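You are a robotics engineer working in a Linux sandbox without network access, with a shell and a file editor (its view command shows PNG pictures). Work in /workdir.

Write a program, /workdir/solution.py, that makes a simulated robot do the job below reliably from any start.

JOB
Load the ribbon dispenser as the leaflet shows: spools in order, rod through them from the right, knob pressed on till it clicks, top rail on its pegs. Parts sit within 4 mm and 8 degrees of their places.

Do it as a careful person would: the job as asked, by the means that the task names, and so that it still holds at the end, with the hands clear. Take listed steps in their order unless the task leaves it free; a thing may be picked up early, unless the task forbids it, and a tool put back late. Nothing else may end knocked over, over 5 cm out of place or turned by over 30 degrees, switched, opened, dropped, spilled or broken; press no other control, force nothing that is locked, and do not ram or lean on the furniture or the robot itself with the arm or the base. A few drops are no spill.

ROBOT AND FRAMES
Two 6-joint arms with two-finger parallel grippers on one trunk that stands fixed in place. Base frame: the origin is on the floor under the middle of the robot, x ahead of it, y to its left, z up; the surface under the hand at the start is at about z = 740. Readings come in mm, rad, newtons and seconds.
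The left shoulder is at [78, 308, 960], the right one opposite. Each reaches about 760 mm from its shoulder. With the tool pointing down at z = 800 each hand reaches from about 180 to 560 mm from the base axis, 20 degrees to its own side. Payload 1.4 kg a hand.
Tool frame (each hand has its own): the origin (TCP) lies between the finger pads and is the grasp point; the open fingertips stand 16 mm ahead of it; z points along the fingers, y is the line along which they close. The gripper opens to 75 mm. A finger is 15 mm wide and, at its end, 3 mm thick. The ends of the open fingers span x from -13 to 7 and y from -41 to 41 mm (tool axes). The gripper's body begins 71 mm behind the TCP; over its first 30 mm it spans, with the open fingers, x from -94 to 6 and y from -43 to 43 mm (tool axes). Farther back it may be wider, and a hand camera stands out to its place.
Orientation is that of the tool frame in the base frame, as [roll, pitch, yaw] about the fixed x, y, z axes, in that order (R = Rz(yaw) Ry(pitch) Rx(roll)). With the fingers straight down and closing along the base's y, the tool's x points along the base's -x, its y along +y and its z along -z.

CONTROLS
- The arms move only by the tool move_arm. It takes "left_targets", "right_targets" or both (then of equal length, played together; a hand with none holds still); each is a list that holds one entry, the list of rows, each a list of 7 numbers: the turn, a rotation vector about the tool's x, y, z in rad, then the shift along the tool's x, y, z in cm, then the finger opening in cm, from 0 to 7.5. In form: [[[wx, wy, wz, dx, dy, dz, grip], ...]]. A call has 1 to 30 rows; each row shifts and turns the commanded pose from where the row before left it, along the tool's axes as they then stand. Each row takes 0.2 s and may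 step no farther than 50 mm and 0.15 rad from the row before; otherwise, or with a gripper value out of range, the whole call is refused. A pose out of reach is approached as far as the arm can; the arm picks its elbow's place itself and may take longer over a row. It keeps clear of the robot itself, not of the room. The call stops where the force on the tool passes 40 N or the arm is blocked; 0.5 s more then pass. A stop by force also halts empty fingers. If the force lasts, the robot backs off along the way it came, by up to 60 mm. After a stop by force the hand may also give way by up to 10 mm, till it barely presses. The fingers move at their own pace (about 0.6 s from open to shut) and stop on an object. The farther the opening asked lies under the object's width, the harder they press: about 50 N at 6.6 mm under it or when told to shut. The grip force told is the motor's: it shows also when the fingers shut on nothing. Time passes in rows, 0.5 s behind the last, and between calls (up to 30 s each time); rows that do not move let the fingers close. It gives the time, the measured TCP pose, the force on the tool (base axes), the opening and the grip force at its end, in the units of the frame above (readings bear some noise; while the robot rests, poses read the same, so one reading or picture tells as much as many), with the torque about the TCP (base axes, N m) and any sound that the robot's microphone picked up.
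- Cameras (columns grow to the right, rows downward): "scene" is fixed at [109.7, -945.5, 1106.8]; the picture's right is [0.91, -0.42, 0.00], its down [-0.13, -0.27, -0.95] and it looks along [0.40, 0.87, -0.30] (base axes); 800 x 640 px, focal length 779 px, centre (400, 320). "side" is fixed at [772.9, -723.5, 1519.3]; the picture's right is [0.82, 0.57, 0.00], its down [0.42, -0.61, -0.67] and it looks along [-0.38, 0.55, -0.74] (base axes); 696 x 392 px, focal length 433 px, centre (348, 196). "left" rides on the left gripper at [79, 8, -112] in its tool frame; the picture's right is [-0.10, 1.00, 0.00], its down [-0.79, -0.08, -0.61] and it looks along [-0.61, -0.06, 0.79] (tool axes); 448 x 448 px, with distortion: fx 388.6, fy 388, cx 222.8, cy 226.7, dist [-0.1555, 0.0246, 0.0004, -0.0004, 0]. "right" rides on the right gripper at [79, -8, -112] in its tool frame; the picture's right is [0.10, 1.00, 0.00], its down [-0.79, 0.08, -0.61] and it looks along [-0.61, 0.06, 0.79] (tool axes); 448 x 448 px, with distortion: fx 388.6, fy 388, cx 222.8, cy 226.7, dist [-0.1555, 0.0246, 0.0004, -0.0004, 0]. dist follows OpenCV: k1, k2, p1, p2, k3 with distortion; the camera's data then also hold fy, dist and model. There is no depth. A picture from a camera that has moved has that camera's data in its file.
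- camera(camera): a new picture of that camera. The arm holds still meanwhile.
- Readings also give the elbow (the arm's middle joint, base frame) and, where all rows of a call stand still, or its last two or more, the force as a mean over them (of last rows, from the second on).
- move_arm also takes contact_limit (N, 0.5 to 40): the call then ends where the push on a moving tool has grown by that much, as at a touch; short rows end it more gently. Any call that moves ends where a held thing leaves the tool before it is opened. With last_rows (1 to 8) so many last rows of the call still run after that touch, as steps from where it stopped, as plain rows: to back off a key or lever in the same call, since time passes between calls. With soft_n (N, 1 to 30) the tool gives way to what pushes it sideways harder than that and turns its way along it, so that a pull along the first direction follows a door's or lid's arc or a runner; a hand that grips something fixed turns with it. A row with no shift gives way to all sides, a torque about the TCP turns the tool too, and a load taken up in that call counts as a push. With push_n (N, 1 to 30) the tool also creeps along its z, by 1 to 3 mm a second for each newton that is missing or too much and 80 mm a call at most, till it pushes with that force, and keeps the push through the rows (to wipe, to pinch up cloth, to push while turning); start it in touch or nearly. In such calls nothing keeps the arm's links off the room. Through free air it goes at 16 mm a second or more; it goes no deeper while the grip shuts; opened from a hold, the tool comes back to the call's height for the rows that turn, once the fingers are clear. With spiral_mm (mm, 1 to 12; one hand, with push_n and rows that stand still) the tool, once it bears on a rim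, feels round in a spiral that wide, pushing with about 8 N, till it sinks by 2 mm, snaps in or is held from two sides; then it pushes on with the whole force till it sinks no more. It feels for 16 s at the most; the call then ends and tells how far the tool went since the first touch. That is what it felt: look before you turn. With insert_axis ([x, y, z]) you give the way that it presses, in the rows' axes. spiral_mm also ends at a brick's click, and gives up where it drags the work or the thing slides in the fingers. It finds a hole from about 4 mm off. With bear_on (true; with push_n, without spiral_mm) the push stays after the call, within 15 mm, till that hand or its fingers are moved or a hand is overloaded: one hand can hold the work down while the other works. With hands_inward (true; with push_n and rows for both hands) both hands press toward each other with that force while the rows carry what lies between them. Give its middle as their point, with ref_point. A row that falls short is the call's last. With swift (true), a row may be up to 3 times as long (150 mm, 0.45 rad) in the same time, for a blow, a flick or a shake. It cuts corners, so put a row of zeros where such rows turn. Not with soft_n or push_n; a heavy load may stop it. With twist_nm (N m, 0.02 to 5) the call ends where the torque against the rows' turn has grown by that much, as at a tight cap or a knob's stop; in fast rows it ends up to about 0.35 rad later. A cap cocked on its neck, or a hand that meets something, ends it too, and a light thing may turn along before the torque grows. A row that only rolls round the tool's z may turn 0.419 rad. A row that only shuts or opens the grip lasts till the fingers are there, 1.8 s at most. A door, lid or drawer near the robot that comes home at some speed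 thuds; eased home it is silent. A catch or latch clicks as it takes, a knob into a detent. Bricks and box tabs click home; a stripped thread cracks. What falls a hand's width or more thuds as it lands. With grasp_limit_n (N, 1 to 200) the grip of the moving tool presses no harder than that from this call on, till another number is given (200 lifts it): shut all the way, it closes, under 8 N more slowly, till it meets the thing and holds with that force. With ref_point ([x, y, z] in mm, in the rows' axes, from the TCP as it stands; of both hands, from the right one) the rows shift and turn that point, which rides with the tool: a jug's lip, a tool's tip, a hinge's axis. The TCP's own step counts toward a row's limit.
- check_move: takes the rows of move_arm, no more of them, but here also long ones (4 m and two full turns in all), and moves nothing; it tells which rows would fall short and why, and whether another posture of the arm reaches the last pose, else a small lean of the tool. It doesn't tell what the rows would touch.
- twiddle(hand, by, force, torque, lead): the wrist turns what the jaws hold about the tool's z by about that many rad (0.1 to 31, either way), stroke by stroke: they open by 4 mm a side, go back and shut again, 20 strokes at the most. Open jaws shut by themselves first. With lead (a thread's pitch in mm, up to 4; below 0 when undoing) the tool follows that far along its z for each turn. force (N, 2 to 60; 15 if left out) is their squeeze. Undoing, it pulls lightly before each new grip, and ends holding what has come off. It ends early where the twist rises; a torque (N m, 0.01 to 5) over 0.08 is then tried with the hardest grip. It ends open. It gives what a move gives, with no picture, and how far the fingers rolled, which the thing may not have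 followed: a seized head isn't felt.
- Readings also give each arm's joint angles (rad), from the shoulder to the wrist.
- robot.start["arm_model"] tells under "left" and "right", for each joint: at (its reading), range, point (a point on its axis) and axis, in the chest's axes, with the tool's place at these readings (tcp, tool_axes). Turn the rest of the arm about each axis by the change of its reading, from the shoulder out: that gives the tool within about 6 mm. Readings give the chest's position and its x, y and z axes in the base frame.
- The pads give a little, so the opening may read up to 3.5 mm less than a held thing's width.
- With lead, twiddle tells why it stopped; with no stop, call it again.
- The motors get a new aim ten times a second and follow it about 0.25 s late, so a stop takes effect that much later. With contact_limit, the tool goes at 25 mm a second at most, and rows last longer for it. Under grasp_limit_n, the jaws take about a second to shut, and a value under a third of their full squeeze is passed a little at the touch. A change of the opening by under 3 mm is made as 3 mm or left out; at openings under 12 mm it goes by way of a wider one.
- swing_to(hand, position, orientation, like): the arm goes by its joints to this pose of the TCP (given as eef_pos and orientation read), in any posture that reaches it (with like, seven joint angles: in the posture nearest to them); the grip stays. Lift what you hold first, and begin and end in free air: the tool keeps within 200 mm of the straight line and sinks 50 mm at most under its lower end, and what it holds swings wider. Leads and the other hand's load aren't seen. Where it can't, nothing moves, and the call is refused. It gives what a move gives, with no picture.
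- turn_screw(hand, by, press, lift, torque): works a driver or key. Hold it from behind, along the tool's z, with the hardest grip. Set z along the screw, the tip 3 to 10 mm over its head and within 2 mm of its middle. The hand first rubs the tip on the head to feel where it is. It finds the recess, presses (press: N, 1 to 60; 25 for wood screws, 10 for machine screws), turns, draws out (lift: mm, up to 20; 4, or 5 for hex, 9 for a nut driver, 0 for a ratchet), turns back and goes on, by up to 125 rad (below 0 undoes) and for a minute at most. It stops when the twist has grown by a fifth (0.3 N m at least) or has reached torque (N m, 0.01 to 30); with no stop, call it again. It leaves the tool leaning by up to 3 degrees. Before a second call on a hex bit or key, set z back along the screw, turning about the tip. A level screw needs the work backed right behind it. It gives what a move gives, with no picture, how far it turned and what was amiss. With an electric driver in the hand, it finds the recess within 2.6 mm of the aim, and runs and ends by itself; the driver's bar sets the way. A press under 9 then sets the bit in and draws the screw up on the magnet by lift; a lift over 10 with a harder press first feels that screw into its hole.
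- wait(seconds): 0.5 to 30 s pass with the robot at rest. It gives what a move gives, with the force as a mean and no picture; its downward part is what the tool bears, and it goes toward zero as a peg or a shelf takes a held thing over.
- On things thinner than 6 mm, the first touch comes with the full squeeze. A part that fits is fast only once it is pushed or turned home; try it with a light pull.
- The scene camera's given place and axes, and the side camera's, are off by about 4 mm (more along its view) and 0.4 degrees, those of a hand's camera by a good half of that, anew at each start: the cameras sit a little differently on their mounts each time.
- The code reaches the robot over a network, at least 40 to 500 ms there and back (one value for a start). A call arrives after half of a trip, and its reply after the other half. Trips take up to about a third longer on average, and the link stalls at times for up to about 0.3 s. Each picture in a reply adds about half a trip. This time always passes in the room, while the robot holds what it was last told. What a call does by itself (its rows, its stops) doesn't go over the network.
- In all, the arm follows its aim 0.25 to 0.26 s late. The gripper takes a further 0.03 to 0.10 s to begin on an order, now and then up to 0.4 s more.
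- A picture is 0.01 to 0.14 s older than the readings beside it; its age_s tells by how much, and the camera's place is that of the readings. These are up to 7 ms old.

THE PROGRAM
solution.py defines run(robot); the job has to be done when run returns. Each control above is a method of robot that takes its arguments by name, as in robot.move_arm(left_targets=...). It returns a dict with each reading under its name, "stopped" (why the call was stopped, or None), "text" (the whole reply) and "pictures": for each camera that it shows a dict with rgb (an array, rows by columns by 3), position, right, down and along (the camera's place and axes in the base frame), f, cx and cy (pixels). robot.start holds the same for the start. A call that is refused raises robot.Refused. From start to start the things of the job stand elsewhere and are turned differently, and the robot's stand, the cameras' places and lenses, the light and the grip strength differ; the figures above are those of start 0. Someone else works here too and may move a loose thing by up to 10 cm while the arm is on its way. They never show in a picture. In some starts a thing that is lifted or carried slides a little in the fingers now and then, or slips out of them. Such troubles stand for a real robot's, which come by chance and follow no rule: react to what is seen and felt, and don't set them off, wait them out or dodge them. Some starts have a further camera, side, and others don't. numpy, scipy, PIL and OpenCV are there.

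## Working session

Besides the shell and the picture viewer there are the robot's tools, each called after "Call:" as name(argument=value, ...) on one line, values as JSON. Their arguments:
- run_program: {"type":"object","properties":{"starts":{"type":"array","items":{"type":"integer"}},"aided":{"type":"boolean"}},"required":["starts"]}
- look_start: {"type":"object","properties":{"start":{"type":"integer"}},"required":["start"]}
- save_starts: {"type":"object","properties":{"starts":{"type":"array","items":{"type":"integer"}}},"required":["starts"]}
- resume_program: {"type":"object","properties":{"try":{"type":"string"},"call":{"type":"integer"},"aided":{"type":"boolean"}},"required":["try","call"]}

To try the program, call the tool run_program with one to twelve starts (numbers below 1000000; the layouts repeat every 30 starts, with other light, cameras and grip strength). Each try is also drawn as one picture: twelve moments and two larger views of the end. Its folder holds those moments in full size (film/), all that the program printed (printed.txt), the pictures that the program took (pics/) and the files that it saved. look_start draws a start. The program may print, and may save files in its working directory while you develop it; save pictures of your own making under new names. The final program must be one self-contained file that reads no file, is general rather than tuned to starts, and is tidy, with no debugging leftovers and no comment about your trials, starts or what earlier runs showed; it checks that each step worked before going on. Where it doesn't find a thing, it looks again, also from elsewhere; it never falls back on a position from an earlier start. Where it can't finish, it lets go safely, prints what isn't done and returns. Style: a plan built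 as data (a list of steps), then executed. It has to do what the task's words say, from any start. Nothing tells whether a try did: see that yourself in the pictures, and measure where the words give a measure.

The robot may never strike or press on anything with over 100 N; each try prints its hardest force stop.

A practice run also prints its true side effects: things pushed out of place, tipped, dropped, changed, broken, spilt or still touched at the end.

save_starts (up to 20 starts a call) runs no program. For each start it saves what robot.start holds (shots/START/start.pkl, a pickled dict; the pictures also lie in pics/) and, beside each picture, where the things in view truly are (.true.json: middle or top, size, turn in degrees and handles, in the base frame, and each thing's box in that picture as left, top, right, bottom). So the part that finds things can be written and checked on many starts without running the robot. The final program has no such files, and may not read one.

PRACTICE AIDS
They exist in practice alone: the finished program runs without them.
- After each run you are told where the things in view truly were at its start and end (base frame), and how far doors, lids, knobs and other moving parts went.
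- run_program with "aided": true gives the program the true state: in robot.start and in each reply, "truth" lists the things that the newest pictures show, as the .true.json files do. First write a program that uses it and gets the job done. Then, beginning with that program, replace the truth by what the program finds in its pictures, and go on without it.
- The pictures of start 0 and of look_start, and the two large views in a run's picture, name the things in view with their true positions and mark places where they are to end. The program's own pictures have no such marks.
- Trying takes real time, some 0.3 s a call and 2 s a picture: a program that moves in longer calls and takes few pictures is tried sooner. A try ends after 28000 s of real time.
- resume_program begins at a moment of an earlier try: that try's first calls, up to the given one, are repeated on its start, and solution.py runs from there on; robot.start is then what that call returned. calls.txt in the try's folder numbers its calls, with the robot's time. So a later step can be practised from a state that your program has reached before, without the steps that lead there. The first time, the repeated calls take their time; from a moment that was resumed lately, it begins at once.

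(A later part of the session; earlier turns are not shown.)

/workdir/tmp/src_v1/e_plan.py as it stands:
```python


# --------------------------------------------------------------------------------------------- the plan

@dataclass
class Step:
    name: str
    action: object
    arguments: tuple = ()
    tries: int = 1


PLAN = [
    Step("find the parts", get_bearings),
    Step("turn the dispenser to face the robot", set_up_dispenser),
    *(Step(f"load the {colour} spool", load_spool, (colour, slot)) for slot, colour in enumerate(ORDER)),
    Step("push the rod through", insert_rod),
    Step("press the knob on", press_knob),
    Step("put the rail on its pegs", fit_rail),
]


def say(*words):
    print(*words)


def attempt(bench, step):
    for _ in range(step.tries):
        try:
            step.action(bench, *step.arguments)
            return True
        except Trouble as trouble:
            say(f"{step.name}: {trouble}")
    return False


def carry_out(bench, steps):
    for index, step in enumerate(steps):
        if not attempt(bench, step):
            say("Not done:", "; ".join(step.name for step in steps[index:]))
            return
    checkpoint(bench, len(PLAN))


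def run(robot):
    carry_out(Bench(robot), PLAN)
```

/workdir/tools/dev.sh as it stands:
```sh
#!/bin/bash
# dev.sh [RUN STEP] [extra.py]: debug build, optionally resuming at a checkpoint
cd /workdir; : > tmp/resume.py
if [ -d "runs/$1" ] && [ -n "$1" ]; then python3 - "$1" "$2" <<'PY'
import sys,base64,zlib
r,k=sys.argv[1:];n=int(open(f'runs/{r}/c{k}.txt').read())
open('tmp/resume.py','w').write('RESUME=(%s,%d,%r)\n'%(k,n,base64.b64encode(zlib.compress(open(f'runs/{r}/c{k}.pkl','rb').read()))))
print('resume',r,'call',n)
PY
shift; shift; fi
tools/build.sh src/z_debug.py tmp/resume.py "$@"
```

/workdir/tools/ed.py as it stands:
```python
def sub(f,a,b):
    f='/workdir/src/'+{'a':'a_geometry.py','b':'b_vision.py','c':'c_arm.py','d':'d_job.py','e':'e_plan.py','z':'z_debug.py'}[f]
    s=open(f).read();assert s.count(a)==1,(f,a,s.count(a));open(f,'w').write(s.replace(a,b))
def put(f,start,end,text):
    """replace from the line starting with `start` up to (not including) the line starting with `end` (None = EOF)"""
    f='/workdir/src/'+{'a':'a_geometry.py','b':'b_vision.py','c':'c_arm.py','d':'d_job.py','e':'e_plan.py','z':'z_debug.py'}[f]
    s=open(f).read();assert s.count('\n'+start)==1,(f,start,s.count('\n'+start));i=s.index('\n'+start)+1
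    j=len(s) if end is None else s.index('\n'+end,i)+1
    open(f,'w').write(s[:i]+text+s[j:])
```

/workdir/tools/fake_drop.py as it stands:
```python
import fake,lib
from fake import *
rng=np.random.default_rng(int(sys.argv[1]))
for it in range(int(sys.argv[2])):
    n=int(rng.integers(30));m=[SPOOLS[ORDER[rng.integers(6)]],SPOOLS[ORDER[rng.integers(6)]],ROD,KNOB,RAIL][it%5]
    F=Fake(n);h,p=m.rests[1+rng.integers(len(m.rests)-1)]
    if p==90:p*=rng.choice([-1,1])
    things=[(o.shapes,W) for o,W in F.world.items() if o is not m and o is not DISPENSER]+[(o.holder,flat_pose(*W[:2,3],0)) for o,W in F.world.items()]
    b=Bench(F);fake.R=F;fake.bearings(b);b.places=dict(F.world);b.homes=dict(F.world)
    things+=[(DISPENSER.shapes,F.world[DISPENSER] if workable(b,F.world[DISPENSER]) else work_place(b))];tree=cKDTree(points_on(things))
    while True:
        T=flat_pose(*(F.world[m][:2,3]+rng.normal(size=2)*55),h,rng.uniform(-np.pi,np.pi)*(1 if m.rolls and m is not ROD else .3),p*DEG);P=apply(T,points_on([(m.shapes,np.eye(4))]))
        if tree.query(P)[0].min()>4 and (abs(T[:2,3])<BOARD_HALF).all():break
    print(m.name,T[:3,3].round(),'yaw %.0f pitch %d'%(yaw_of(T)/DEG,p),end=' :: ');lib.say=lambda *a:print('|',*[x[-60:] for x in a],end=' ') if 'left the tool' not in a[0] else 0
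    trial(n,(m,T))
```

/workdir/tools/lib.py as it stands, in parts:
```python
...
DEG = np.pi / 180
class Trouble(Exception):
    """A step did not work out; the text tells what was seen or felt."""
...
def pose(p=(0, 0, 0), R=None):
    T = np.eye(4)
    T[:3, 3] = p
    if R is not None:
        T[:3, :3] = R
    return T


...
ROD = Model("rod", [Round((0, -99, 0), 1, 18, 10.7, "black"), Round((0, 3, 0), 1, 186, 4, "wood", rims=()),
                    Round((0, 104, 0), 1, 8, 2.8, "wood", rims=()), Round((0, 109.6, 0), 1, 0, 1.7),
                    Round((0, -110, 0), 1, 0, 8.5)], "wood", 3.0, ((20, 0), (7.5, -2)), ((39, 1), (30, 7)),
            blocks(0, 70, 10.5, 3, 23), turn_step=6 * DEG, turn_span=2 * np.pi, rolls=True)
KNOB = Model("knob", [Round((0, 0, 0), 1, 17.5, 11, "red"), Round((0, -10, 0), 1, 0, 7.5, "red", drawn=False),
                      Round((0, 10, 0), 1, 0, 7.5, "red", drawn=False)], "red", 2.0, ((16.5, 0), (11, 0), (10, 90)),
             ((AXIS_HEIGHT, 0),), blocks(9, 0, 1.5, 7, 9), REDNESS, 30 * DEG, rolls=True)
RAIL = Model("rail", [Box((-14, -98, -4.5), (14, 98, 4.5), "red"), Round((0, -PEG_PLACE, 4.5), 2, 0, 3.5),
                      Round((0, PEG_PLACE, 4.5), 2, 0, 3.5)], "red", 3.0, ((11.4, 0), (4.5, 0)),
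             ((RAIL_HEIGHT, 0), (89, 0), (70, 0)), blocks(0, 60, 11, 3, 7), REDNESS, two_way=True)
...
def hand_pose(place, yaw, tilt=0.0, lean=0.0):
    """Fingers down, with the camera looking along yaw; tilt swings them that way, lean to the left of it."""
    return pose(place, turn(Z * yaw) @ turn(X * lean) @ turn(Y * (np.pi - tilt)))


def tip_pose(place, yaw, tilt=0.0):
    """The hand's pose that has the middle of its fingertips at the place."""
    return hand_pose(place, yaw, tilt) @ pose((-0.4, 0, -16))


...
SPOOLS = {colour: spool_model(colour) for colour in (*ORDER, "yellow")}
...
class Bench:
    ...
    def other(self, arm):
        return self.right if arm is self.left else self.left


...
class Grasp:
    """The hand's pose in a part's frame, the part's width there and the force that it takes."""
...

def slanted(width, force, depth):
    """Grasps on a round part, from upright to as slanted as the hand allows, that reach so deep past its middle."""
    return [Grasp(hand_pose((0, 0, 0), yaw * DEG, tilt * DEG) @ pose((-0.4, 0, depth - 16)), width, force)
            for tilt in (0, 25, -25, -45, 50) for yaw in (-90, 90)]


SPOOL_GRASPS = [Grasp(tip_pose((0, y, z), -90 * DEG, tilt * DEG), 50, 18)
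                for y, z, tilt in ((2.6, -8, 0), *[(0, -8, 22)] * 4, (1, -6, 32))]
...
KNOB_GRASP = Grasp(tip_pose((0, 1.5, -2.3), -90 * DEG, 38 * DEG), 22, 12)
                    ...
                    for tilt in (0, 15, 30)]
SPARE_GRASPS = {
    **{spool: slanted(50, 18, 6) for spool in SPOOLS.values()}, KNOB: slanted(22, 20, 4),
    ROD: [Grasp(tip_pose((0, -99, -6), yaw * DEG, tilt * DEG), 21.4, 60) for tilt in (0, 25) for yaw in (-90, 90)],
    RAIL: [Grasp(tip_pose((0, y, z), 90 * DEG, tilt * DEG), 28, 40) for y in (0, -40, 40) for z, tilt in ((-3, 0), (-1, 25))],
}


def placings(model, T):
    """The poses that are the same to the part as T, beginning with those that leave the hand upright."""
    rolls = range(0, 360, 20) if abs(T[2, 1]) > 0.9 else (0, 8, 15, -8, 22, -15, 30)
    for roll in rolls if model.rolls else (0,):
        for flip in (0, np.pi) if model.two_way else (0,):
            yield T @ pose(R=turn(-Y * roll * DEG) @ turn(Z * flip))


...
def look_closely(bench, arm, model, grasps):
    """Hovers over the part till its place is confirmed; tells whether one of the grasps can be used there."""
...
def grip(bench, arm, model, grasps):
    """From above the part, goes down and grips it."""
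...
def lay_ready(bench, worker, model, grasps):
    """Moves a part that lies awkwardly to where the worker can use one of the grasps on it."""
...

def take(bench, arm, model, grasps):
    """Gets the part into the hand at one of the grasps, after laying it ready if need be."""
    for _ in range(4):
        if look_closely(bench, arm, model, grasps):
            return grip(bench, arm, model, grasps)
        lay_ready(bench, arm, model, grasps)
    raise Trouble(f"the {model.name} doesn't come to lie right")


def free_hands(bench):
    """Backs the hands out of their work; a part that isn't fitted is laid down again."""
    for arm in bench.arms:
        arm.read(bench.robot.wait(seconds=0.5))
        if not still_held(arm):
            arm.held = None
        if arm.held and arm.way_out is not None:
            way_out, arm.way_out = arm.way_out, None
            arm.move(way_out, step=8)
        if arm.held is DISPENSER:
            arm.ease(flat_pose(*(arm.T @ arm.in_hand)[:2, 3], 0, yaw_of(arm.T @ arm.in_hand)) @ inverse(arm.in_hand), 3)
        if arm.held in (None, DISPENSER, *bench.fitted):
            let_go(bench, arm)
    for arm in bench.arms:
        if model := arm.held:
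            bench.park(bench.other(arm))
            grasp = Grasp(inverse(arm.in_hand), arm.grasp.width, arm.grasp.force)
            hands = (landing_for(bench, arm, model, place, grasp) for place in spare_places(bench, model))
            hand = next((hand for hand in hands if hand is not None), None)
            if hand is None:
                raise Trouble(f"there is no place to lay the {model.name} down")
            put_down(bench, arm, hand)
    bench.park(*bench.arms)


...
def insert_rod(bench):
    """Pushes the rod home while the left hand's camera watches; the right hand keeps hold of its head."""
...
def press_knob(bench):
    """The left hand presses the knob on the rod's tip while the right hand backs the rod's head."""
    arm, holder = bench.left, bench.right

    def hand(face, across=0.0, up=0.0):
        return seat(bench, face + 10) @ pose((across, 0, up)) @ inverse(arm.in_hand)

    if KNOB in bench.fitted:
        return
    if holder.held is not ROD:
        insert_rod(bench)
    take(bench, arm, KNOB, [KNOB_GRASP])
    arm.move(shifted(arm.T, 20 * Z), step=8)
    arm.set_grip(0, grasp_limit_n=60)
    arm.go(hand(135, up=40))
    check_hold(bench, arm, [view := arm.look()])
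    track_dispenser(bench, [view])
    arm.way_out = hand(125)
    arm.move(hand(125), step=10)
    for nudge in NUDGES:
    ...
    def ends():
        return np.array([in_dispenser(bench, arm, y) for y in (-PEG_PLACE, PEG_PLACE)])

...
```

```bash
cd /workdir/tools && python3 - <<'EOF'
from ed import *
put('d','def take(','def free_hands','''def get_ready_to_grip(bench, arm, model, grasps):
    """Brings the hand over the part, after laying that ready if none of the grasps can be used on it."""
    for _ in range(4):
        if look_closely(bench, arm, model, grasps):
            return
        if bench.other(arm).held:
            raise Trouble(f"the {model.name} lies awkwardly")
        lay_ready(bench, arm, model, grasps)
    raise Trouble(f"the {model.name} doesn't come to lie right")


def take(bench, arm, model, grasps):
    get_ready_to_grip(bench, arm, model, grasps)
    grip(bench, arm, model, grasps)


''')
sub('d','''    if holder.held is not ROD:
        insert_rod(bench)''','''    if holder.held is not ROD:
        get_ready_to_grip(bench, arm, KNOB, [KNOB_GRASP])
        insert_rod(bench)''')
put('d','def slanted(','SPOOL_GRASPS','''def all_round(diameter, length, depth):
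    """Grasps on a round part: across it at all slants, reaching so deep past its middle, and on its two ends."""
    across = [Grasp(hand_pose((0, 0, 0), yaw * DEG, tilt * DEG) @ pose((-0.4, 0, depth - 16)), diameter, 18)
              for tilt in (0, 25, -25, -45, 50) for yaw in (-90, 90)]
    return across + [Grasp(tip_pose((0, 0, -depth), yaw * DEG), length, 18) for yaw in (0, 180)]


''')
put('d','SPARE_GRASPS','def placings','''SPARE_GRASPS = {
    **{spool: all_round(50, 22, 6) for spool in SPOOLS.values()},
    KNOB: all_round(22, 20, 4),
    ROD: [Grasp(tip_pose((0, -99, -6), yaw * DEG, tilt * DEG), 21.4, 60) for tilt in (0, 25) for yaw in (-90, 90)],
    RAIL: [Grasp(tip_pose((0, y, z), 90 * DEG, tilt * DEG), 28, 60)
           for y in (0, -35, 35, -70, 70) for z, tilt in ((-3, 0), (-1, 25))],
}


''')
EOF
./dev.sh; (python3 fake_drop.py 1 20 > ../tmp/f1.txt 2>&1 & python3 fake_drop.py 2 20 > ../tmp/f2.txt 2>&1; wait); cat ../tmp/f1.txt ../tmp/f2.txt | grep "knob \[\||\|{" | cut -c1-330
```

```text
knob [-155.  211.   11.] yaw -103 pitch 0 :: 2 t 506 cpu 12 fitted 9 D [ 5. 15.] near 60 press the kn 
pink spool [77. 85. 11.] yaw 139 pitch 90 :: 1 t 504 cpu 10 fitted 9 D [-10.  60.] near 60 push the rod {('load the pink spool', 'left', 'black spool'): 1}
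knob [-111.  257.   11.] yaw -142 pitch 0 :: 16 t 526 cpu 16 fitted 9 D [-25.  75.] near 60 press the kn 
knob [-119.  187.   10.] yaw 9 pitch -90 :: 7 t 536 cpu 10 fitted 9 D [-70.  45.] near 39 press the kn 
rail [-159. -289.    4.] yaw -12 pitch 0 :: |  on its pegs: no hand can get hold of the rail where it lies |  on its pegs: no hand can get hold of the rail where it lies |  on its pegs: no hand can get hold of the rail where it lies |  on its pegs: no hand can get hold of the rail where it lies | Not done: put the rail on its pe
knob [-120.  267.   10.] yaw -46 pitch 90 :: 25 t 535 cpu 11 fitted 9 D [-10.  30.] near 60 push the rod 
white spool [-40. 303.  25.] yaw 48 pitch 0 :: | l: the fingers closed to 49 mm on the white spool, not to 22 | l: the fingers closed to 49 mm on the white spool, not to 22 | l: the fingers closed to 49 mm on the white spool, not to 22 | l: the fingers closed to 49 mm on the white spool, not to 22 | Not done: n; centre the rod; 
knob [-37. 239.  10.] yaw 52 pitch 90 :: 20 t 503 cpu 9 fitted 9 D [-10.  60.] near 60 press the kn 
knob [-155.  115.   10.] yaw -4 pitch 90 :: 11 t 506 cpu 8 fitted 9 D [-25. -30.] near 60 press the kn 
knob [-94. 158.  11.] yaw -41 pitch 0 :: 24 t 515 cpu 10 fitted 9 D [-100.  -15.] near 60 press the kn 
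knob [-123.  201.   10.] yaw 69 pitch -90 :: 7 t 537 cpu 10 fitted 9 D [-70.  45.] near 32 press the kn 
```

Call:
run_program(starts=[0,31])

```text
start 0: the program ran to its end; ended at 1319 s after 525 calls; force stops 0; side effects: none; picture: runs/023_start0/film.png
truly, at the start (base frame, mm): ribbon dispenser middle [433.0, -196.0, 789.0], turned 86.0 degrees; red satin spool middle [499.0, 106.0, 774.0], turned -115.0 degrees; black satin spool middle [409.0, 50.0, 774.0], turned -114.0 degrees; pink satin spool middle [498.0, -6.0, 774.0], turned -113.0 degrees; green satin spool middle [499.0, 162.0, 774.0], turned -116.0 degrees; white satin spool middle [409.0, 106.0, 774.0], turned -115.0 degrees; blue satin spool middle [499.0, 50.0, 774.0], turned -114.0 degrees; spool rod middle [513.0, -413.0, 766.0], turned -180.0 degrees; red top rail middle [303.0, -413.0, 757.0], turned -90.0 degrees; red end knob middle [309.0, 27.0, 763.0], turned -90.0 degrees; grey project board middle [403.0, -173.0, 753.0], turned -90.0 degrees; yellow satin spool middle [409.0, 162.0, 774.0], turned -116.0 degrees; ribbon dispenser leaflet middle [732.0, -259.0, 873.0], turned -78.0 degrees
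truly, at the end (base frame, mm): ribbon dispenser middle [388.0, -99.0, 789.0], turned -90.0 degrees; red satin spool middle [389.0, -31.0, 786.0], turned 0.0 degrees; black satin spool middle [388.0, -58.0, 786.0], turned 0.0 degrees; pink satin spool middle [388.0, -86.0, 786.0], turned 0.0 degrees; green satin spool middle [388.0, -113.0, 786.0], turned 0.0 degrees; white satin spool middle [388.0, -139.0, 786.0], turned 0.0 degrees; blue satin spool middle [388.0, -166.0, 786.0], turned 180.0 degrees; spool rod middle [388.0, -101.0, 786.0], turned 0.0 degrees; red top rail middle [303.0, -413.0, 757.0], turned -90.0 degrees; red end knob middle [311.0, 0.0, 756.0], turned -90.0 degrees; yellow satin spool middle [409.0, 162.0, 774.0], turned -13.0 degrees; grey project board middle [403.0, -173.0, 753.0], turned -90.0 degrees
299 press the knob on: stopped in row 18 (right hand): the arm was blocked; the commanded pose is now the measured
368 press the knob on: the knob doesn't show in the hand
411 press the knob on: the knob doesn't show between the fingers
462 press the knob on: the knob doesn't show between the fingers
518 press the knob on: the knob doesn't show between the fingers
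525 Not done: press the knob on; centre the rod; put the rail on its pegs; check the whole

start 31: the program ran to its end; ended at 790 s after 339 calls; force stops 0; side effects: none; picture: runs/023_start31/film.png
truly, at the start (base frame, mm): ribbon dispenser middle [347.0, -166.0, 789.0], turned 90.0 degrees; red satin spool middle [478.0, 133.0, 774.0], turned -169.0 degrees; black satin spool middle [386.0, 79.0, 774.0], turned -169.0 degrees; pink satin spool middle [475.0, 21.0, 774.0], turned -169.0 degrees; green satin spool middle [479.0, 189.0, 774.0], turned -169.0 degrees; white satin spool middle [388.0, 135.0, 774.0], turned -169.0 degrees; blue satin spool middle [476.0, 77.0, 774.0], turned -169.0 degrees; spool rod middle [480.0, -386.0, 766.0], turned 179.0 degrees; red top rail middle [270.0, -381.0, 757.0], turned -91.0 degrees; red end knob middle [286.0, 59.0, 763.0], turned -91.0 degrees; grey project board middle [376.0, -144.0, 753.0], turned -91.0 degrees; yellow satin spool middle [389.0, 191.0, 774.0], turned -169.0 degrees; ribbon dispenser leaflet middle [707.0, -174.0, 873.0], turned -100.0 degrees
truly, at the end (base frame, mm): ribbon dispenser middle [364.0, -85.0, 789.0], turned -91.0 degrees; red satin spool middle [365.0, -16.0, 786.0], turned 179.0 degrees; black satin spool middle [365.0, -44.0, 786.0], turned -2.0 degrees; pink satin spool middle [475.0, 21.0, 774.0], turned -144.0 degrees; green satin spool middle [479.0, 189.0, 774.0], turned -150.0 degrees; white satin spool middle [388.0, 135.0, 774.0], turned -149.0 degrees; blue satin spool middle [476.0, 77.0, 774.0], turned -146.0 degrees; spool rod middle [480.0, -386.0, 766.0], turned 179.0 degrees; red top rail middle [270.0, -381.0, 757.0],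 turned -91.0 degrees; red end knob middle [286.0, 59.0, 763.0], turned -91.0 degrees; yellow satin spool middle [389.0, 191.0, 774.0], turned -151.0 degrees; grey project board middle [376.0, -144.0, 753.0], turned -91.0 degrees
118 load the black spool: the black spool doesn't sit in its place
173 load the black spool: the black spool isn't where it was seen
228 load the black spool: the black spool isn't where it was seen
280 load the black spool: the black spool isn't where it was seen
332 load the black spool: the black spool isn't where it was seen
339 Not done: load the black spool; load the pink spool; load the green spool; load the white spool; load the blue spool; pu
```

```bash
cd /workdir; sed -n '/STEP 9/,/STEP 1[2-9]/p' runs/023_start0/log.txt | cut -c1-200 | head -150
```

```text
218/584 STEP 9 push the rod through real 485
222/597  look 47 right True [-0.1 -0.1 -0.8 -0.   0.1 -0.1] creep 0.3 at [ 103. -348.   87.] grip 72.80
222/597   fit rod [ 0.1 -0.2 -0.5  0.  -0.  -0.1] sup 0.74 merit 0.63 n 84
222/597  > grip right rod
227/610  look 48 right True [ 0.9 -0.3  0.6 -0.  -0.1  0. ] creep 0.4 at [ 110. -342.   28.] grip 49.70
227/610   fit rod [-0.3  0.4  1.  -0.   0.   0.1] sup 0.75 merit 0.68 n 83
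232/622  look 49 left True [-1.8  1.9 -0.6 -0.2  0.1 -0.1] creep 1.2 at [-87.   2. 152.] grip 74.90
232/622   fit dispenser [ 0.6  0.7  0.1 -0.   0.  -0.2] sup 0.81 merit 0.55 n 173
236/631  look 50 right True [ 1.4 -0.6 -0.  -0.1 -0.2 -0.1] creep 0.1 at [ -19. -256.   48.] grip 20.80
238/633  look 51 left True [-0.1 -0.1  0.6 -0.1 -0.1 -0. ] creep 0.7 at [-87.   2. 152.] grip 74.90
239/633  scene 52
239/633   fit rod [-0.2 -0.2 -0.9 -0.   0.   0.1] sup 0.79 merit 0.71 n 360
239/633   fit dispenser [-0.2  0.1  0.  -0.   0.   0.1] sup 0.83 merit 0.55 n 173
245/655  look 53 left True [ 0.3 -1.3  0.6 -0.1 -0.1 -0.1] creep 0.7 at [-47. 185. 138.] grip 74.90
245/655   fit dispenser [ 0.1 -0.7 -0.  -0.1 -0.   0.1] sup 0.82 merit 0.60 n 252
245/655 rod -70 (0, 0) [  0.48 -69.82  40.21]
249/666  look 54 left True [ 0.5 -0.5  0.4 -0.1 -0.1  0. ] creep 0.9 at [-47. 184. 138.] grip 74.90
249/666   fit dispenser [-0.  -0.  -0.  -0.1 -0.1 -0. ] sup 0.82 merit 0.59 n 260
249/666 rod -20 (0, 0) [ -1.1  -19.67  40.64]
253/676  look 55 left True [ 0.3 -0.1  0.3 -0.  -0.  -0. ] creep 0.5 at [-46. 184. 138.] grip 74.90
253/676   fit dispenser [ 0.  -0.   0.  -0.1 -0.   0. ] sup 0.84 merit 0.57 n 261
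253/676 rod 30 (0, 0) [ 0.39 29.54 40.82]
257/686  look 56 left True [ 0.4 -0.1  0.2 -0.1 -0.1  0. ] creep 0.5 at [-46. 184. 139.] grip 74.90
257/686   fit dispenser [ 0.1 -0.  -0.  -0.1 -0.1  0.1] sup 0.78 merit 0.51 n 264
257/686 rod 68 (0, 0) [-0.32 68.17 40.29]
260/694  look 57 left True [ 0.1 -0.1  0.2 -0.  -0.   0. ] creep 0.2 at [-46. 184. 139.] grip 74.90
260/694   fit dispenser [ 0.  -0.  -0.  -0.1 -0.   0. ] sup 0.81 merit 0.54 n 267
260/694 rod 92 (0, 0) [-0.95 91.81 39.97]
263/702  look 58 left True [ 0.1 -0.   0.1 -0.  -0.   0. ] creep 0.1 at [-46. 184. 139.] grip 74.90
263/702   fit dispenser [ 0.  -0.1 -0.  -0.2 -0.1 -0. ] sup 0.84 merit 0.61 n 268
263/702 rod 107.50 (0, 0) [  0.68 107.07  40.55]
265/704  look 59 right True [-0.2 -0.   0.5 -0.   0.   0.1] creep 0.0 at [-23. -33.  49.] grip 20.80
266/704  scene 60
266/704   fit rod [-0.  -0.1  0.   0.   0.  -0.1] sup 0.58 merit 0.47 n 97
266/704   fit rod [-0.1 -0.1 -4.2 -2.4 -0.  -0. ] sup 0.46 merit 0.35 n 98
266/704   fit rod [ 0.2 -2.6  6.8  4.4  0.1 -0.3] sup 0.49 merit 0.24 n 227
266/704   fit rod [ 0.1 -1.   2.6  4.   0.1  0.2] sup 0.40 merit 0.24 n 99
266/704 rod in [  0.36 106.92  41.  ]
266/704 STEP 10 press the knob on real 586
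269/711  look 61 left True [-0.6 -0.6  0.3 -0.1  0.  -0.1] creep 0.1 at [-93. 236.  94.] grip 74.90
269/711   fit knob [-0.5 -2.8 -1.7  0.  -0.   1.1] sup 0.69 merit 0.66 n 70
269/711  > grip left knob
274/724  look 62 left True [-0.4 -0.5  0.6 -0.1 -0.1 -0.1] creep 0.2 at [-95. 209.  27.] grip 49.90
274/724   fit knob [-0.4 -3.5 -0.2  0.  -0.   1.8] sup 0.60 merit 0.58 n 68
277/730  look 63 left True [ 0.1 -0.1  0.1 -0.1 -0.  -0. ] creep 0.7 at [-95. 206.  26.] grip 49.90
277/730   fit knob [ 0.2  0.  -0.   0.7 -0.  -0.2] sup 0.52 merit 0.50 n 67
283/742  look 64 left True [ 0.3  0.4 -0.4 -0.  -0.   0.1] creep 0.6 at [-28. 228.  91.] grip 20.80
283/742   fit knob [-0.1  0.5  0.2 -0.4 -0.   0. ] sup 0.26 merit 0.23 n 31
283/742   fit knob [-0.1  0.5  0.2 -0.5 -0.  -0. ] sup 0.23 merit 0.20 n 31
283/742   fit knob [ 0.3 -1.7  4.4  0.6  0.  -0.1] sup 0.39 merit 0.29 n 36
283/742   fit knob [-0.1  1.2 -1.4 -0.3 -0.   0. ] sup 0.23 merit 0.14 n 30
283/742   fit dispenser [-0.4  1.4 -0.  -0.1  0.   0.1] sup 0.74 merit 0.58 n 135
287/752  look 65 left True [-0.1 -0.6  0.5 -0.  -0.   0.1] creep 0.1 at [-28. 211.  47.] grip 20.80
287/752   fit knob [ 0.2 -0.4 -0.2  2.1  0.   0.1] sup 0.57 merit 0.43 n 35
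287/752   fit knob [ 0.1 -0.3 -0.2  2.1  0.   0.1] sup 0.57 merit 0.43 n 35
287/752   fit knob [ 0.1 -0.3  0.9  0.2  0.  -0.1] sup 0.22 merit 0.17 n 18
287/752   fit knob [ 0.   0.2 -3.2  0.5  0.   0. ] sup 0.23 merit 0.20 n 30
287/752   fit dispenser [ 0.2 -0.8  0.   0.  -0.   0.2] sup 0.83 merit 0.56 n 89
289/764 on [ 1.09 95.35 40.62] [  1.01 106.37  41.03]
290/769 press 6 [ 0.86 91.   43.1 ] [ -0.38 110.68  44.5 ] [-1.8  4.2 -0.7] [ 0.9 -4.1  0. ]
291/773 press 11 [ 1.13 90.2  43.83] [ -1.27 112.26  45.84] [-1.   8.4 -1. ] [-1.2 -8.6 -0.6]
292/778 press 15 [ 1.44 88.56 44.59] [ -1.44 113.68  47.67] [-0.3 10.  -0.7] [  0.9 -10.9  -0.9]
293/782 press 19 [ 1.57 87.14 45.15] [ -1.56 115.26  48.7 ] [-0.1 15.8 -1.2] [  1.3 -15.7  -0.1]
294/786 press 23 [ 1.37 85.41 46.55] [ -2.12 117.32  51.08] [-0.8 18.6 -1.9] [  0.4 -18.3  -1.6]
295/791 press 27 [ 1.66 83.96 47.04] [ -2.54 118.14  51.94] [-0.3 22.4 -2.1] [ -0.3 -21.5  -1.5]
296/795 press 31 [ 2.05 83.1  47.84] [ -2.9  119.37  52.63] [-0.7 25.  -2.1] [  0.4 -24.7  -0.8]
297/800   TEXT stops so far: 1
297/800   TEXT stopped in row 18 (right hand): the arm was blocked; the commanded pose is now the measured one
297/800   STOPPED stopped in row 18 (right hand): the arm was blocked; the commanded pose is now the measured one
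298/801   TEXT stops so far: 1
299/802   TEXT stops so far: 1
299/802 SAY press the knob on: stopped in row 18 (right hand): the arm was blocked; the commanded pose is now the measured one
299/802  > recover press the knob on
299/802  > free_hands
300/804   TEXT stops so far: 1
301/806   TEXT stops so far: 1
302/808   TEXT stops so far: 1
303/809   TEXT stops so far: 1
304/812   TEXT stops so far: 1
305/817   TEXT stops so far: 1
305/817  > put_down left
306/821   TEXT stops so far: 1
307/826   TEXT stops so far: 1
308/828   TEXT stops so far: 1
309/830   TEXT stops so far: 1
310/837   TEXT stops so far: 1
311/842   TEXT stops so far: 1
312/844   TEXT stops so far: 1
313/844  look 66 left True [ 0.2  0.2 -0.6 -0.   0.1 -0. ] creep 0.5 at [-69. 385. 155.] grip 74.60
314/846   TEXT stops so far: 1
315/846  look 67 right True [0.2 0.2 0.2 0.  0.  0. ] creep 0.2 at [-136. -320.  155.] grip 74.60
316/852   TEXT stops so far: 1
317/853   TEXT stops so far: 1
318/853  look 68 left True [ 0.5 -1.   0.  -0.  -0.   0. ] creep 0.0 at [  6. 299. 157.] grip 74.60
319/855   TEXT stops so far: 1
320/855  look 69 right True [-0.   0.2  0.2 -0.   0.  -0. ] creep 0.2 at [   3. -300.  156.] grip 74.60
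321/861   TEXT stops so far: 1
322/862   TEXT stops so far: 1
323/862  look 70 left True [-0.  -0.8  0.1  0.   0.  -0.1] creep 0.6 at [ 51. 256. 157.] grip 74.60
324/864   TEXT stops so far: 1
325/864  look 71 right True [ 0.4 -0.1  0.   0.  -0.1  0. ] creep 0.3 at [  51. -258.  155.] grip 74.60
326/868   TEXT stops so far: 1
327/869   TEXT stops so far: 1
328/869  look 72 left True [-0.4  1.1 -0.2  0.   0.   0.1] creep 0.1 at [  1. 111. 158.] grip 74.60
329/871   TEXT stops so far: 1
330/871  look 73 right True [ 0.1 -0.4  0.1  0.  -0.  -0.1] creep 0.3 at [  -0. -110.  155.] grip 74.60
331/871  scene 74
331/871   fit dispenser [-0.6  1.7  0.4 -0.  -0.   0.4] sup 0.85 merit 0.52 n 1600
331/871   fit rail [-0.  0.  0.  0. -0.  0.] sup 0.91 merit 0.84 n 849
331/871   fit yellow spool [-0.1  0.1  0.1 -0.  -0.  -0.1] sup 0.92 merit 0.77 n 374
331/871   fit knob [-1.2  0.7  1.1 -0.   0.  -2.9] sup 0.42 merit 0.28 n 279
331/871   FIND knob [-94.7 206.8  17.5] yaw 176.00 pitch 0.02 sup 0.65 merit 0.54
331/871   FIND knob [-93.2 226.5  36.9] yaw -10.32 pitch 1.44 sup 0.20 merit 0.05
332/884   TEXT stops so far: 1
333/885   TEXT stops so far: 1
334/885  look 75 left True [-0.2 -0.1 -0.3 -0.1  0.1 -0.1] creep 0.1 at [-92. 240.  93.] grip 74.60
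334/885   fit knob [-0.8 -3.8 -2.6  0.8 -0.   1.3] sup 0.73 merit 0.66 n 70
335/892   TEXT stops so far: 1
336/899   TEXT stops so far: 1
337/901   TEXT stops so far: 1
338/902   TEXT stops so far: 1
339/902  look 76 right True [ 0.5  0.2  0.1  0.  -0.  -0. ] creep 0.2 at [-23. -33. 113.] grip 74.60
339/902   fit rod [ 1.  -3.6  0.1 -0.2 -0.  -0.4] sup 0.83 merit 0.63 n 29
339/902  > grip right rod
340/905   TEXT stops so far: 1
341/910   TEXT stops so far: 1
342/911   TEXT stops so far: 1
343/911  look 77 right True [ 0.2  0.   0.4 -0.1  0.1  0. ] creep 0.3 at [-23. -31.  47.] grip 49.70
343/911   fit rod [ 0.5 -1.3 -0.2  1.1  0.  -0.2] sup 0.80 merit 0.49 n 20
344/914   TEXT stops so far: 1
345/917   TEXT stops so far: 1
346/922   TEXT stops so far: 1
347/923   TEXT stops so far: 1
348/923  look 78 left True [-0.1 -0.4 -0.3  0.  -0.  -0. ] creep 0.1 at [-47. 188. 137.] grip 74.60
348/923   fit dispenser [ 0.  -0.6  0.  -0.2 -0.  -0.2] sup 0.81 merit 0.47 n 267
348/923 rod 107.50 (0, 0) [ -0.35 108.31  39.33]
349/925   TEXT stops so far: 1
350/925  look 79 right True [ 0.1 -0.6 -0.2  0.1 -0.  -0.2] creep 0.1 at [-23. -29.  49.] grip 20.80
351/925  scene 80
351/925   fit rod [ 0.2  1.4 -0.2 -1.7 -0.  -0.3] sup 0.52 merit 0.32 n 86
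351/925   fit rod [ 0.2  1.4 -0.2 -1.7 -0.  -0.3] sup 0.51 merit 0.31 n 86
351/925   fit rod [ 0.4 -0.7  7.3  2.9  0.1 -0. ] sup 0.45 merit 0.21 n 215
351/925   fit rod [ 0.2 -0.4  4.4  4.8  0.1  0.4] sup 0.36 merit 0.23 n 97
351/925 rod in [  1.07 109.04  36.11]
352/931   TEXT stops so far: 1
353/932   TEXT stops so far: 1
354/932  look 81 left True [-0.1  0.1  0.  -0.   0.1 -0. ] creep 0.0 at [-94. 238.  92.] grip 74.60
354/932   fit knob [ 0.1 -1.1 -0.7  0.  -0.  -0.4] sup 0.73 merit 0.70 n 70
354/932  > grip left knob
355/935   TEXT stops so far: 1
```

```bash
cd /workdir && sed -n '/STEP 3/,$p' runs/023_start31/log.txt | cut -c1-170 | head -75; grep "STEP\|END" runs/023_start0/log.txt
```

```text
61/155 STEP 3 load the red spool real 170
64/162  look 16 left True [-0.   0.1 -0.3 -0.2 -0.   0.1] creep 0.1 at [ 94. 282.  99.] grip 75.00
64/162   fit red spool [-0.   0.1 -0.2 -0.  -0.   0.2] sup 0.89 merit 0.83 n 139
64/162  > grip left red spool
68/170  look 17 left True [ 0.2  0.3 -0.   0.  -0.1  0. ] creep 0.2 at [ 94. 282.  35.] grip 75.00
68/170   fit red spool [-0.1 -0.  -0.   0.   0.  -0. ] sup 0.76 merit 0.66 n 136
72/178  look 18 left True [-0.4 -1.3  0.1 -0.1  0.   0. ] creep 0.3 at [-14. 119. 114.] grip 49.60
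72/178   fit red spool [-0.   0.1 -0.3  0.3  0.  -0.2] sup 0.77 merit 0.65 n 92
72/178   fit dispenser [ 0.3 -0.  -0.2 -0.1 -0.   0.1] sup 0.83 merit 0.55 n 269
76/186  look 19 left True [ 0.8  0.2  0.1  0.  -0.   0. ] creep 0.2 at [-12. 129.  69.] grip 49.60
76/186   fit red spool [ 0.1 -0.5 -0.5  2.2 -0.   0.1] sup 0.47 merit 0.32 n 58
76/186   fit red spool [ 0.1 -0.5 -0.5  2.1  0.   0. ] sup 0.45 merit 0.31 n 58
76/186   fit red spool [ 0.   0.8  1.3 -4.1  0.  -0.2] sup 0.47 merit 0.33 n 55
76/186   fit red spool [-0.1 -1.2 -2.1  6.2  0.  -0. ] sup 0.62 merit 0.47 n 60
76/186   fit dispenser [ 0.2  0.2 -0.2 -0.  -0.   0.1] sup 0.82 merit 0.51 n 278
88/224  look 20 left True [-0.1 -0.  -0.3  0.   0.   0. ] creep 0.2 at [-13. 131.  98.] grip 65.50
88/224   fit dispenser [-0.1  1.  -0.2 -0.1 -0.1  0.1] sup 0.81 merit 0.47 n 406
88/224   fit red spool [ 0.1  1.1 -0.8  0.5 -0.  -0.4] sup 0.94 merit 0.82 n 50
88/224 STEP 4 load the black spool real 240
91/228  look 21 left True [ 0.9  0.7  0.2  0.1 -0.1  0.1] creep 0.1 at [  4. 247. 100.] grip 75.00
91/228   fit black spool [-0.  -0.3 -0.4  0.  -0.  -0.2] sup 0.84 merit 0.45 n 128
91/228  > grip left black spool
99/252  look 22 left True [ 0.3  0.2 -0.2  0.   0.  -0. ] creep 0.2 at [  5. 229.  35.] grip 75.00
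99/252   fit black spool [-0.  -0.1  0.   0.   0.   0.2] sup 0.79 merit 0.40 n 103
103/260  look 23 left True [ 0.2  0.   0.1  0.1 -0.1  0.1] creep 0.1 at [-13. 104. 114.] grip 49.40
103/260   fit black spool [ 0.  -0.3 -0.2  0.6  0.  -0. ] sup 0.73 merit 0.52 n 95
103/260   fit dispenser [-0.   0.  -0.1 -0.  -0.  -0.1] sup 0.87 merit 0.51 n 170
109/276  look 24 left True [ 0.3  0.  -0.   0.  -0.1  0. ] creep 0.1 at [-12. 105.  68.] grip 49.40
109/276   fit black spool [ 0.1  0.2  0.  -0.1  0.  -0.3] sup 0.74 merit 0.29 n 72
109/276   fit dispenser [-0.1 -0.1 -0.  -0.   0.1  0. ] sup 0.81 merit 0.36 n 154
118/301  look 25 left True [ 0.2 -0.   0.3  0.  -0.1  0.1] creep 0.1 at [-11. 106.  95.] grip 65.40
118/301   fit dispenser [ 0.1  0.1 -0.1  0.  -0.1  0.1] sup 0.92 merit 0.69 n 277
118/301   fit black spool [-0.4 -2.8 -2.4 -0.9 -0.  -0.6] sup 0.85 merit 0.48 n 96
118/301 SAY load the black spool: the black spool doesn't sit in its place
118/301  > recover load the black spool
118/301  > free_hands
128/321  look 26 left True [-0.1  0.  -0.2 -0.   0.1 -0.1] creep 0.0 at [-69. 387. 157.] grip 75.00
130/322  look 27 right True [ 0.2 -0.3  0.  -0.  -0.  -0. ] creep 0.1 at [-135. -321.  156.] grip 72.80
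133/329  look 28 left True [-0.1 -0.   0.1  0.   0.1  0. ] creep 0.2 at [  4. 300. 156.] grip 75.00
135/330  look 29 right True [ 0.  -0.  -0.3 -0.   0.  -0. ] creep 0.0 at [   4. -300.  153.] grip 72.80
138/337  look 30 left True [ 0.4  0.8 -0.3  0.   0.1  0. ] creep 0.5 at [ 51. 257. 157.] grip 75.00
140/338  look 31 right True [ 0.1 -0.9  0.3  0.  -0.  -0. ] creep 0.5 at [  50. -257.  154.] grip 72.80
143/342  look 32 left True [-0.3 -0.2 -0.4  0.2  0.   0. ] creep 0.3 at [  0. 110. 155.] grip 75.00
145/344  look 33 right True [ 0.   0.1  0.2  0.1 -0.  -0.1] creep 0.2 at [  -1. -110.  155.] grip 72.80
146/344  scene 34
146/344   fit dispenser [ 0.1  0.2  0.2  0.  -0.  -0. ] sup 0.84 merit 0.58 n 2079
146/344   fit rod [ 0.   0.  -0.1 -0.1  0.  -0.1] sup 0.91 merit 0.79 n 689
146/344   fit rail [ 0.  0.  0. -0.  0. -0.] sup 0.88 merit 0.80 n 880
146/344   fit black spool [ 0.7  3.2  2.3 -0.1 -0.   0.4] sup 0.85 merit 0.48 n 504
146/344   fit pink spool [-0.1 -0.1  0.1 -0.   0.   1. ] sup 0.77 merit 0.54 n 467
146/344   fit green spool [-0.1  0.1  0.3  0.   0.  -0.2] sup 0.79 merit 0.62 n 335
146/344   fit white spool [ 0.1  0.6 -0.5 -0.1  0.  -1.1] sup 0.70 merit 0.48 n 485
146/344   fit blue spool [-0.1  0.1  0.2 -0.  -0.   0.2] sup 0.81 merit 0.49 n 524
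146/344   fit yellow spool [-0.   0.1  0.1 -0.  -0.  -0. ] sup 0.88 merit 0.74 n 383
146/344   fit knob [ 0.1  0.1  0.  -0.   0.   2.1] sup 0.70 merit 0.60 n 280
150/358  look 35 right True [-0.2 -0.3  0.1 -0.1  0.  -0. ] creep 0.1 at [-56.  59. 136.] grip 72.80
150/358   fit dispenser [-0.1 -0.1  0.  -0.   0.1  0. ] sup 0.87 merit 0.61 n 495
150/358  > carry_plan
153/366  look 36 right True [-0.5  0.3 -0.1  0.   0.1 -0. ] creep 0.2 at [-13.  58. 100.] grip 72.80
153/366   fit dispenser [ 0.1  0.2 -0.2  0.  -0.1 -0. ] sup 0.97 merit 0.70 n 332
153/366  > grip right dispenser
157/374  look 37 right True [-0.1  0.2  0.   0.1 -0.1  0. ] creep 0.5 at [-12.  57.  35.] grip 72.80
157/374   fit dispenser [-0.   0.2 -0.3  0.  -0.1 -0. ] sup 0.88 merit 0.65 n 271
166/394  look 38 right True [ 0.6 -0.6  0.1  0.   0.1 -0.1] creep 0.0 at [-147.   59.  137.] grip 74.70
166/394   fit dispenser [-0.7 -0.8 -0.1 -0.   0.1 -0. ] sup 0.81 merit 0.58 n 547
170/404  look 39 left True [0.5 0.1 0.3 0.  0.  0. ] creep 0.1 at [-11. 121. 114.] grip 75.00
170/404   fit black spool [0. 0. 0. 0. 0. 0.] sup 0.00 merit 0.00 n 136
170/404   FIND black spool [-114.2   80.5   26.2] yaw 2.13 pitch -5.70 sup 0.75 merit 0.53
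173/409  look 40 left True [ 0.1 -0.6  0.4 -0.2  0.   0. ] creep 0.4 at [-131.  104.   98.] grip 75.00
173/409   fit black spool [ 2.3  0.4  0.3 -0.2  0.2  6.8] sup 0.28 merit 0.10 n 87
173/409   FIND black spool [-216.7   27.4   23.4] yaw 128.51 pitch 2.16 sup 0.15 merit 0.11
173/409 SAY load the black spool: the black spool isn't where it was seen
173/409  > recover load the black spool
173/409  > free_hands
183/431  look 41 left True [ 0.   0.3  0.1  0.   0.  -0.1] creep 0.2 at [-69. 386. 157.] grip 75.00
0/0 STEP 0 find the board real 0
1/0 STEP 1 find the parts real 7
22/41 STEP 2 turn the dispenser to face the robot real 86
61/172 STEP 3 load the red spool real 169
87/242 STEP 4 load the black spool real 224
110/297 STEP 5 load the pink spool real 265
135/360 STEP 6 load the green spool real 311
160/425 STEP 7 load the white spool real 361
193/520 STEP 8 load the blue spool real 438
218/584 STEP 9 push the rod through real 485
266/704 STEP 10 press the knob on real 586
525/1319 END real 1074
```

```bash
cd /workdir; wc -l src/*.py; ls runs | tail
```

```text
  203 src/a_geometry.py
  538 src/b_vision.py
  337 src/c_arm.py
  701 src/d_job.py
   70 src/e_plan.py
   41 src/exp_base.py
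   87 src/z_debug.py
 1977 total
016_start0
016_start4
017_start0
018_start0
019_start0
020_start0
021_start0
022_start0
023_start0
023_start31
```

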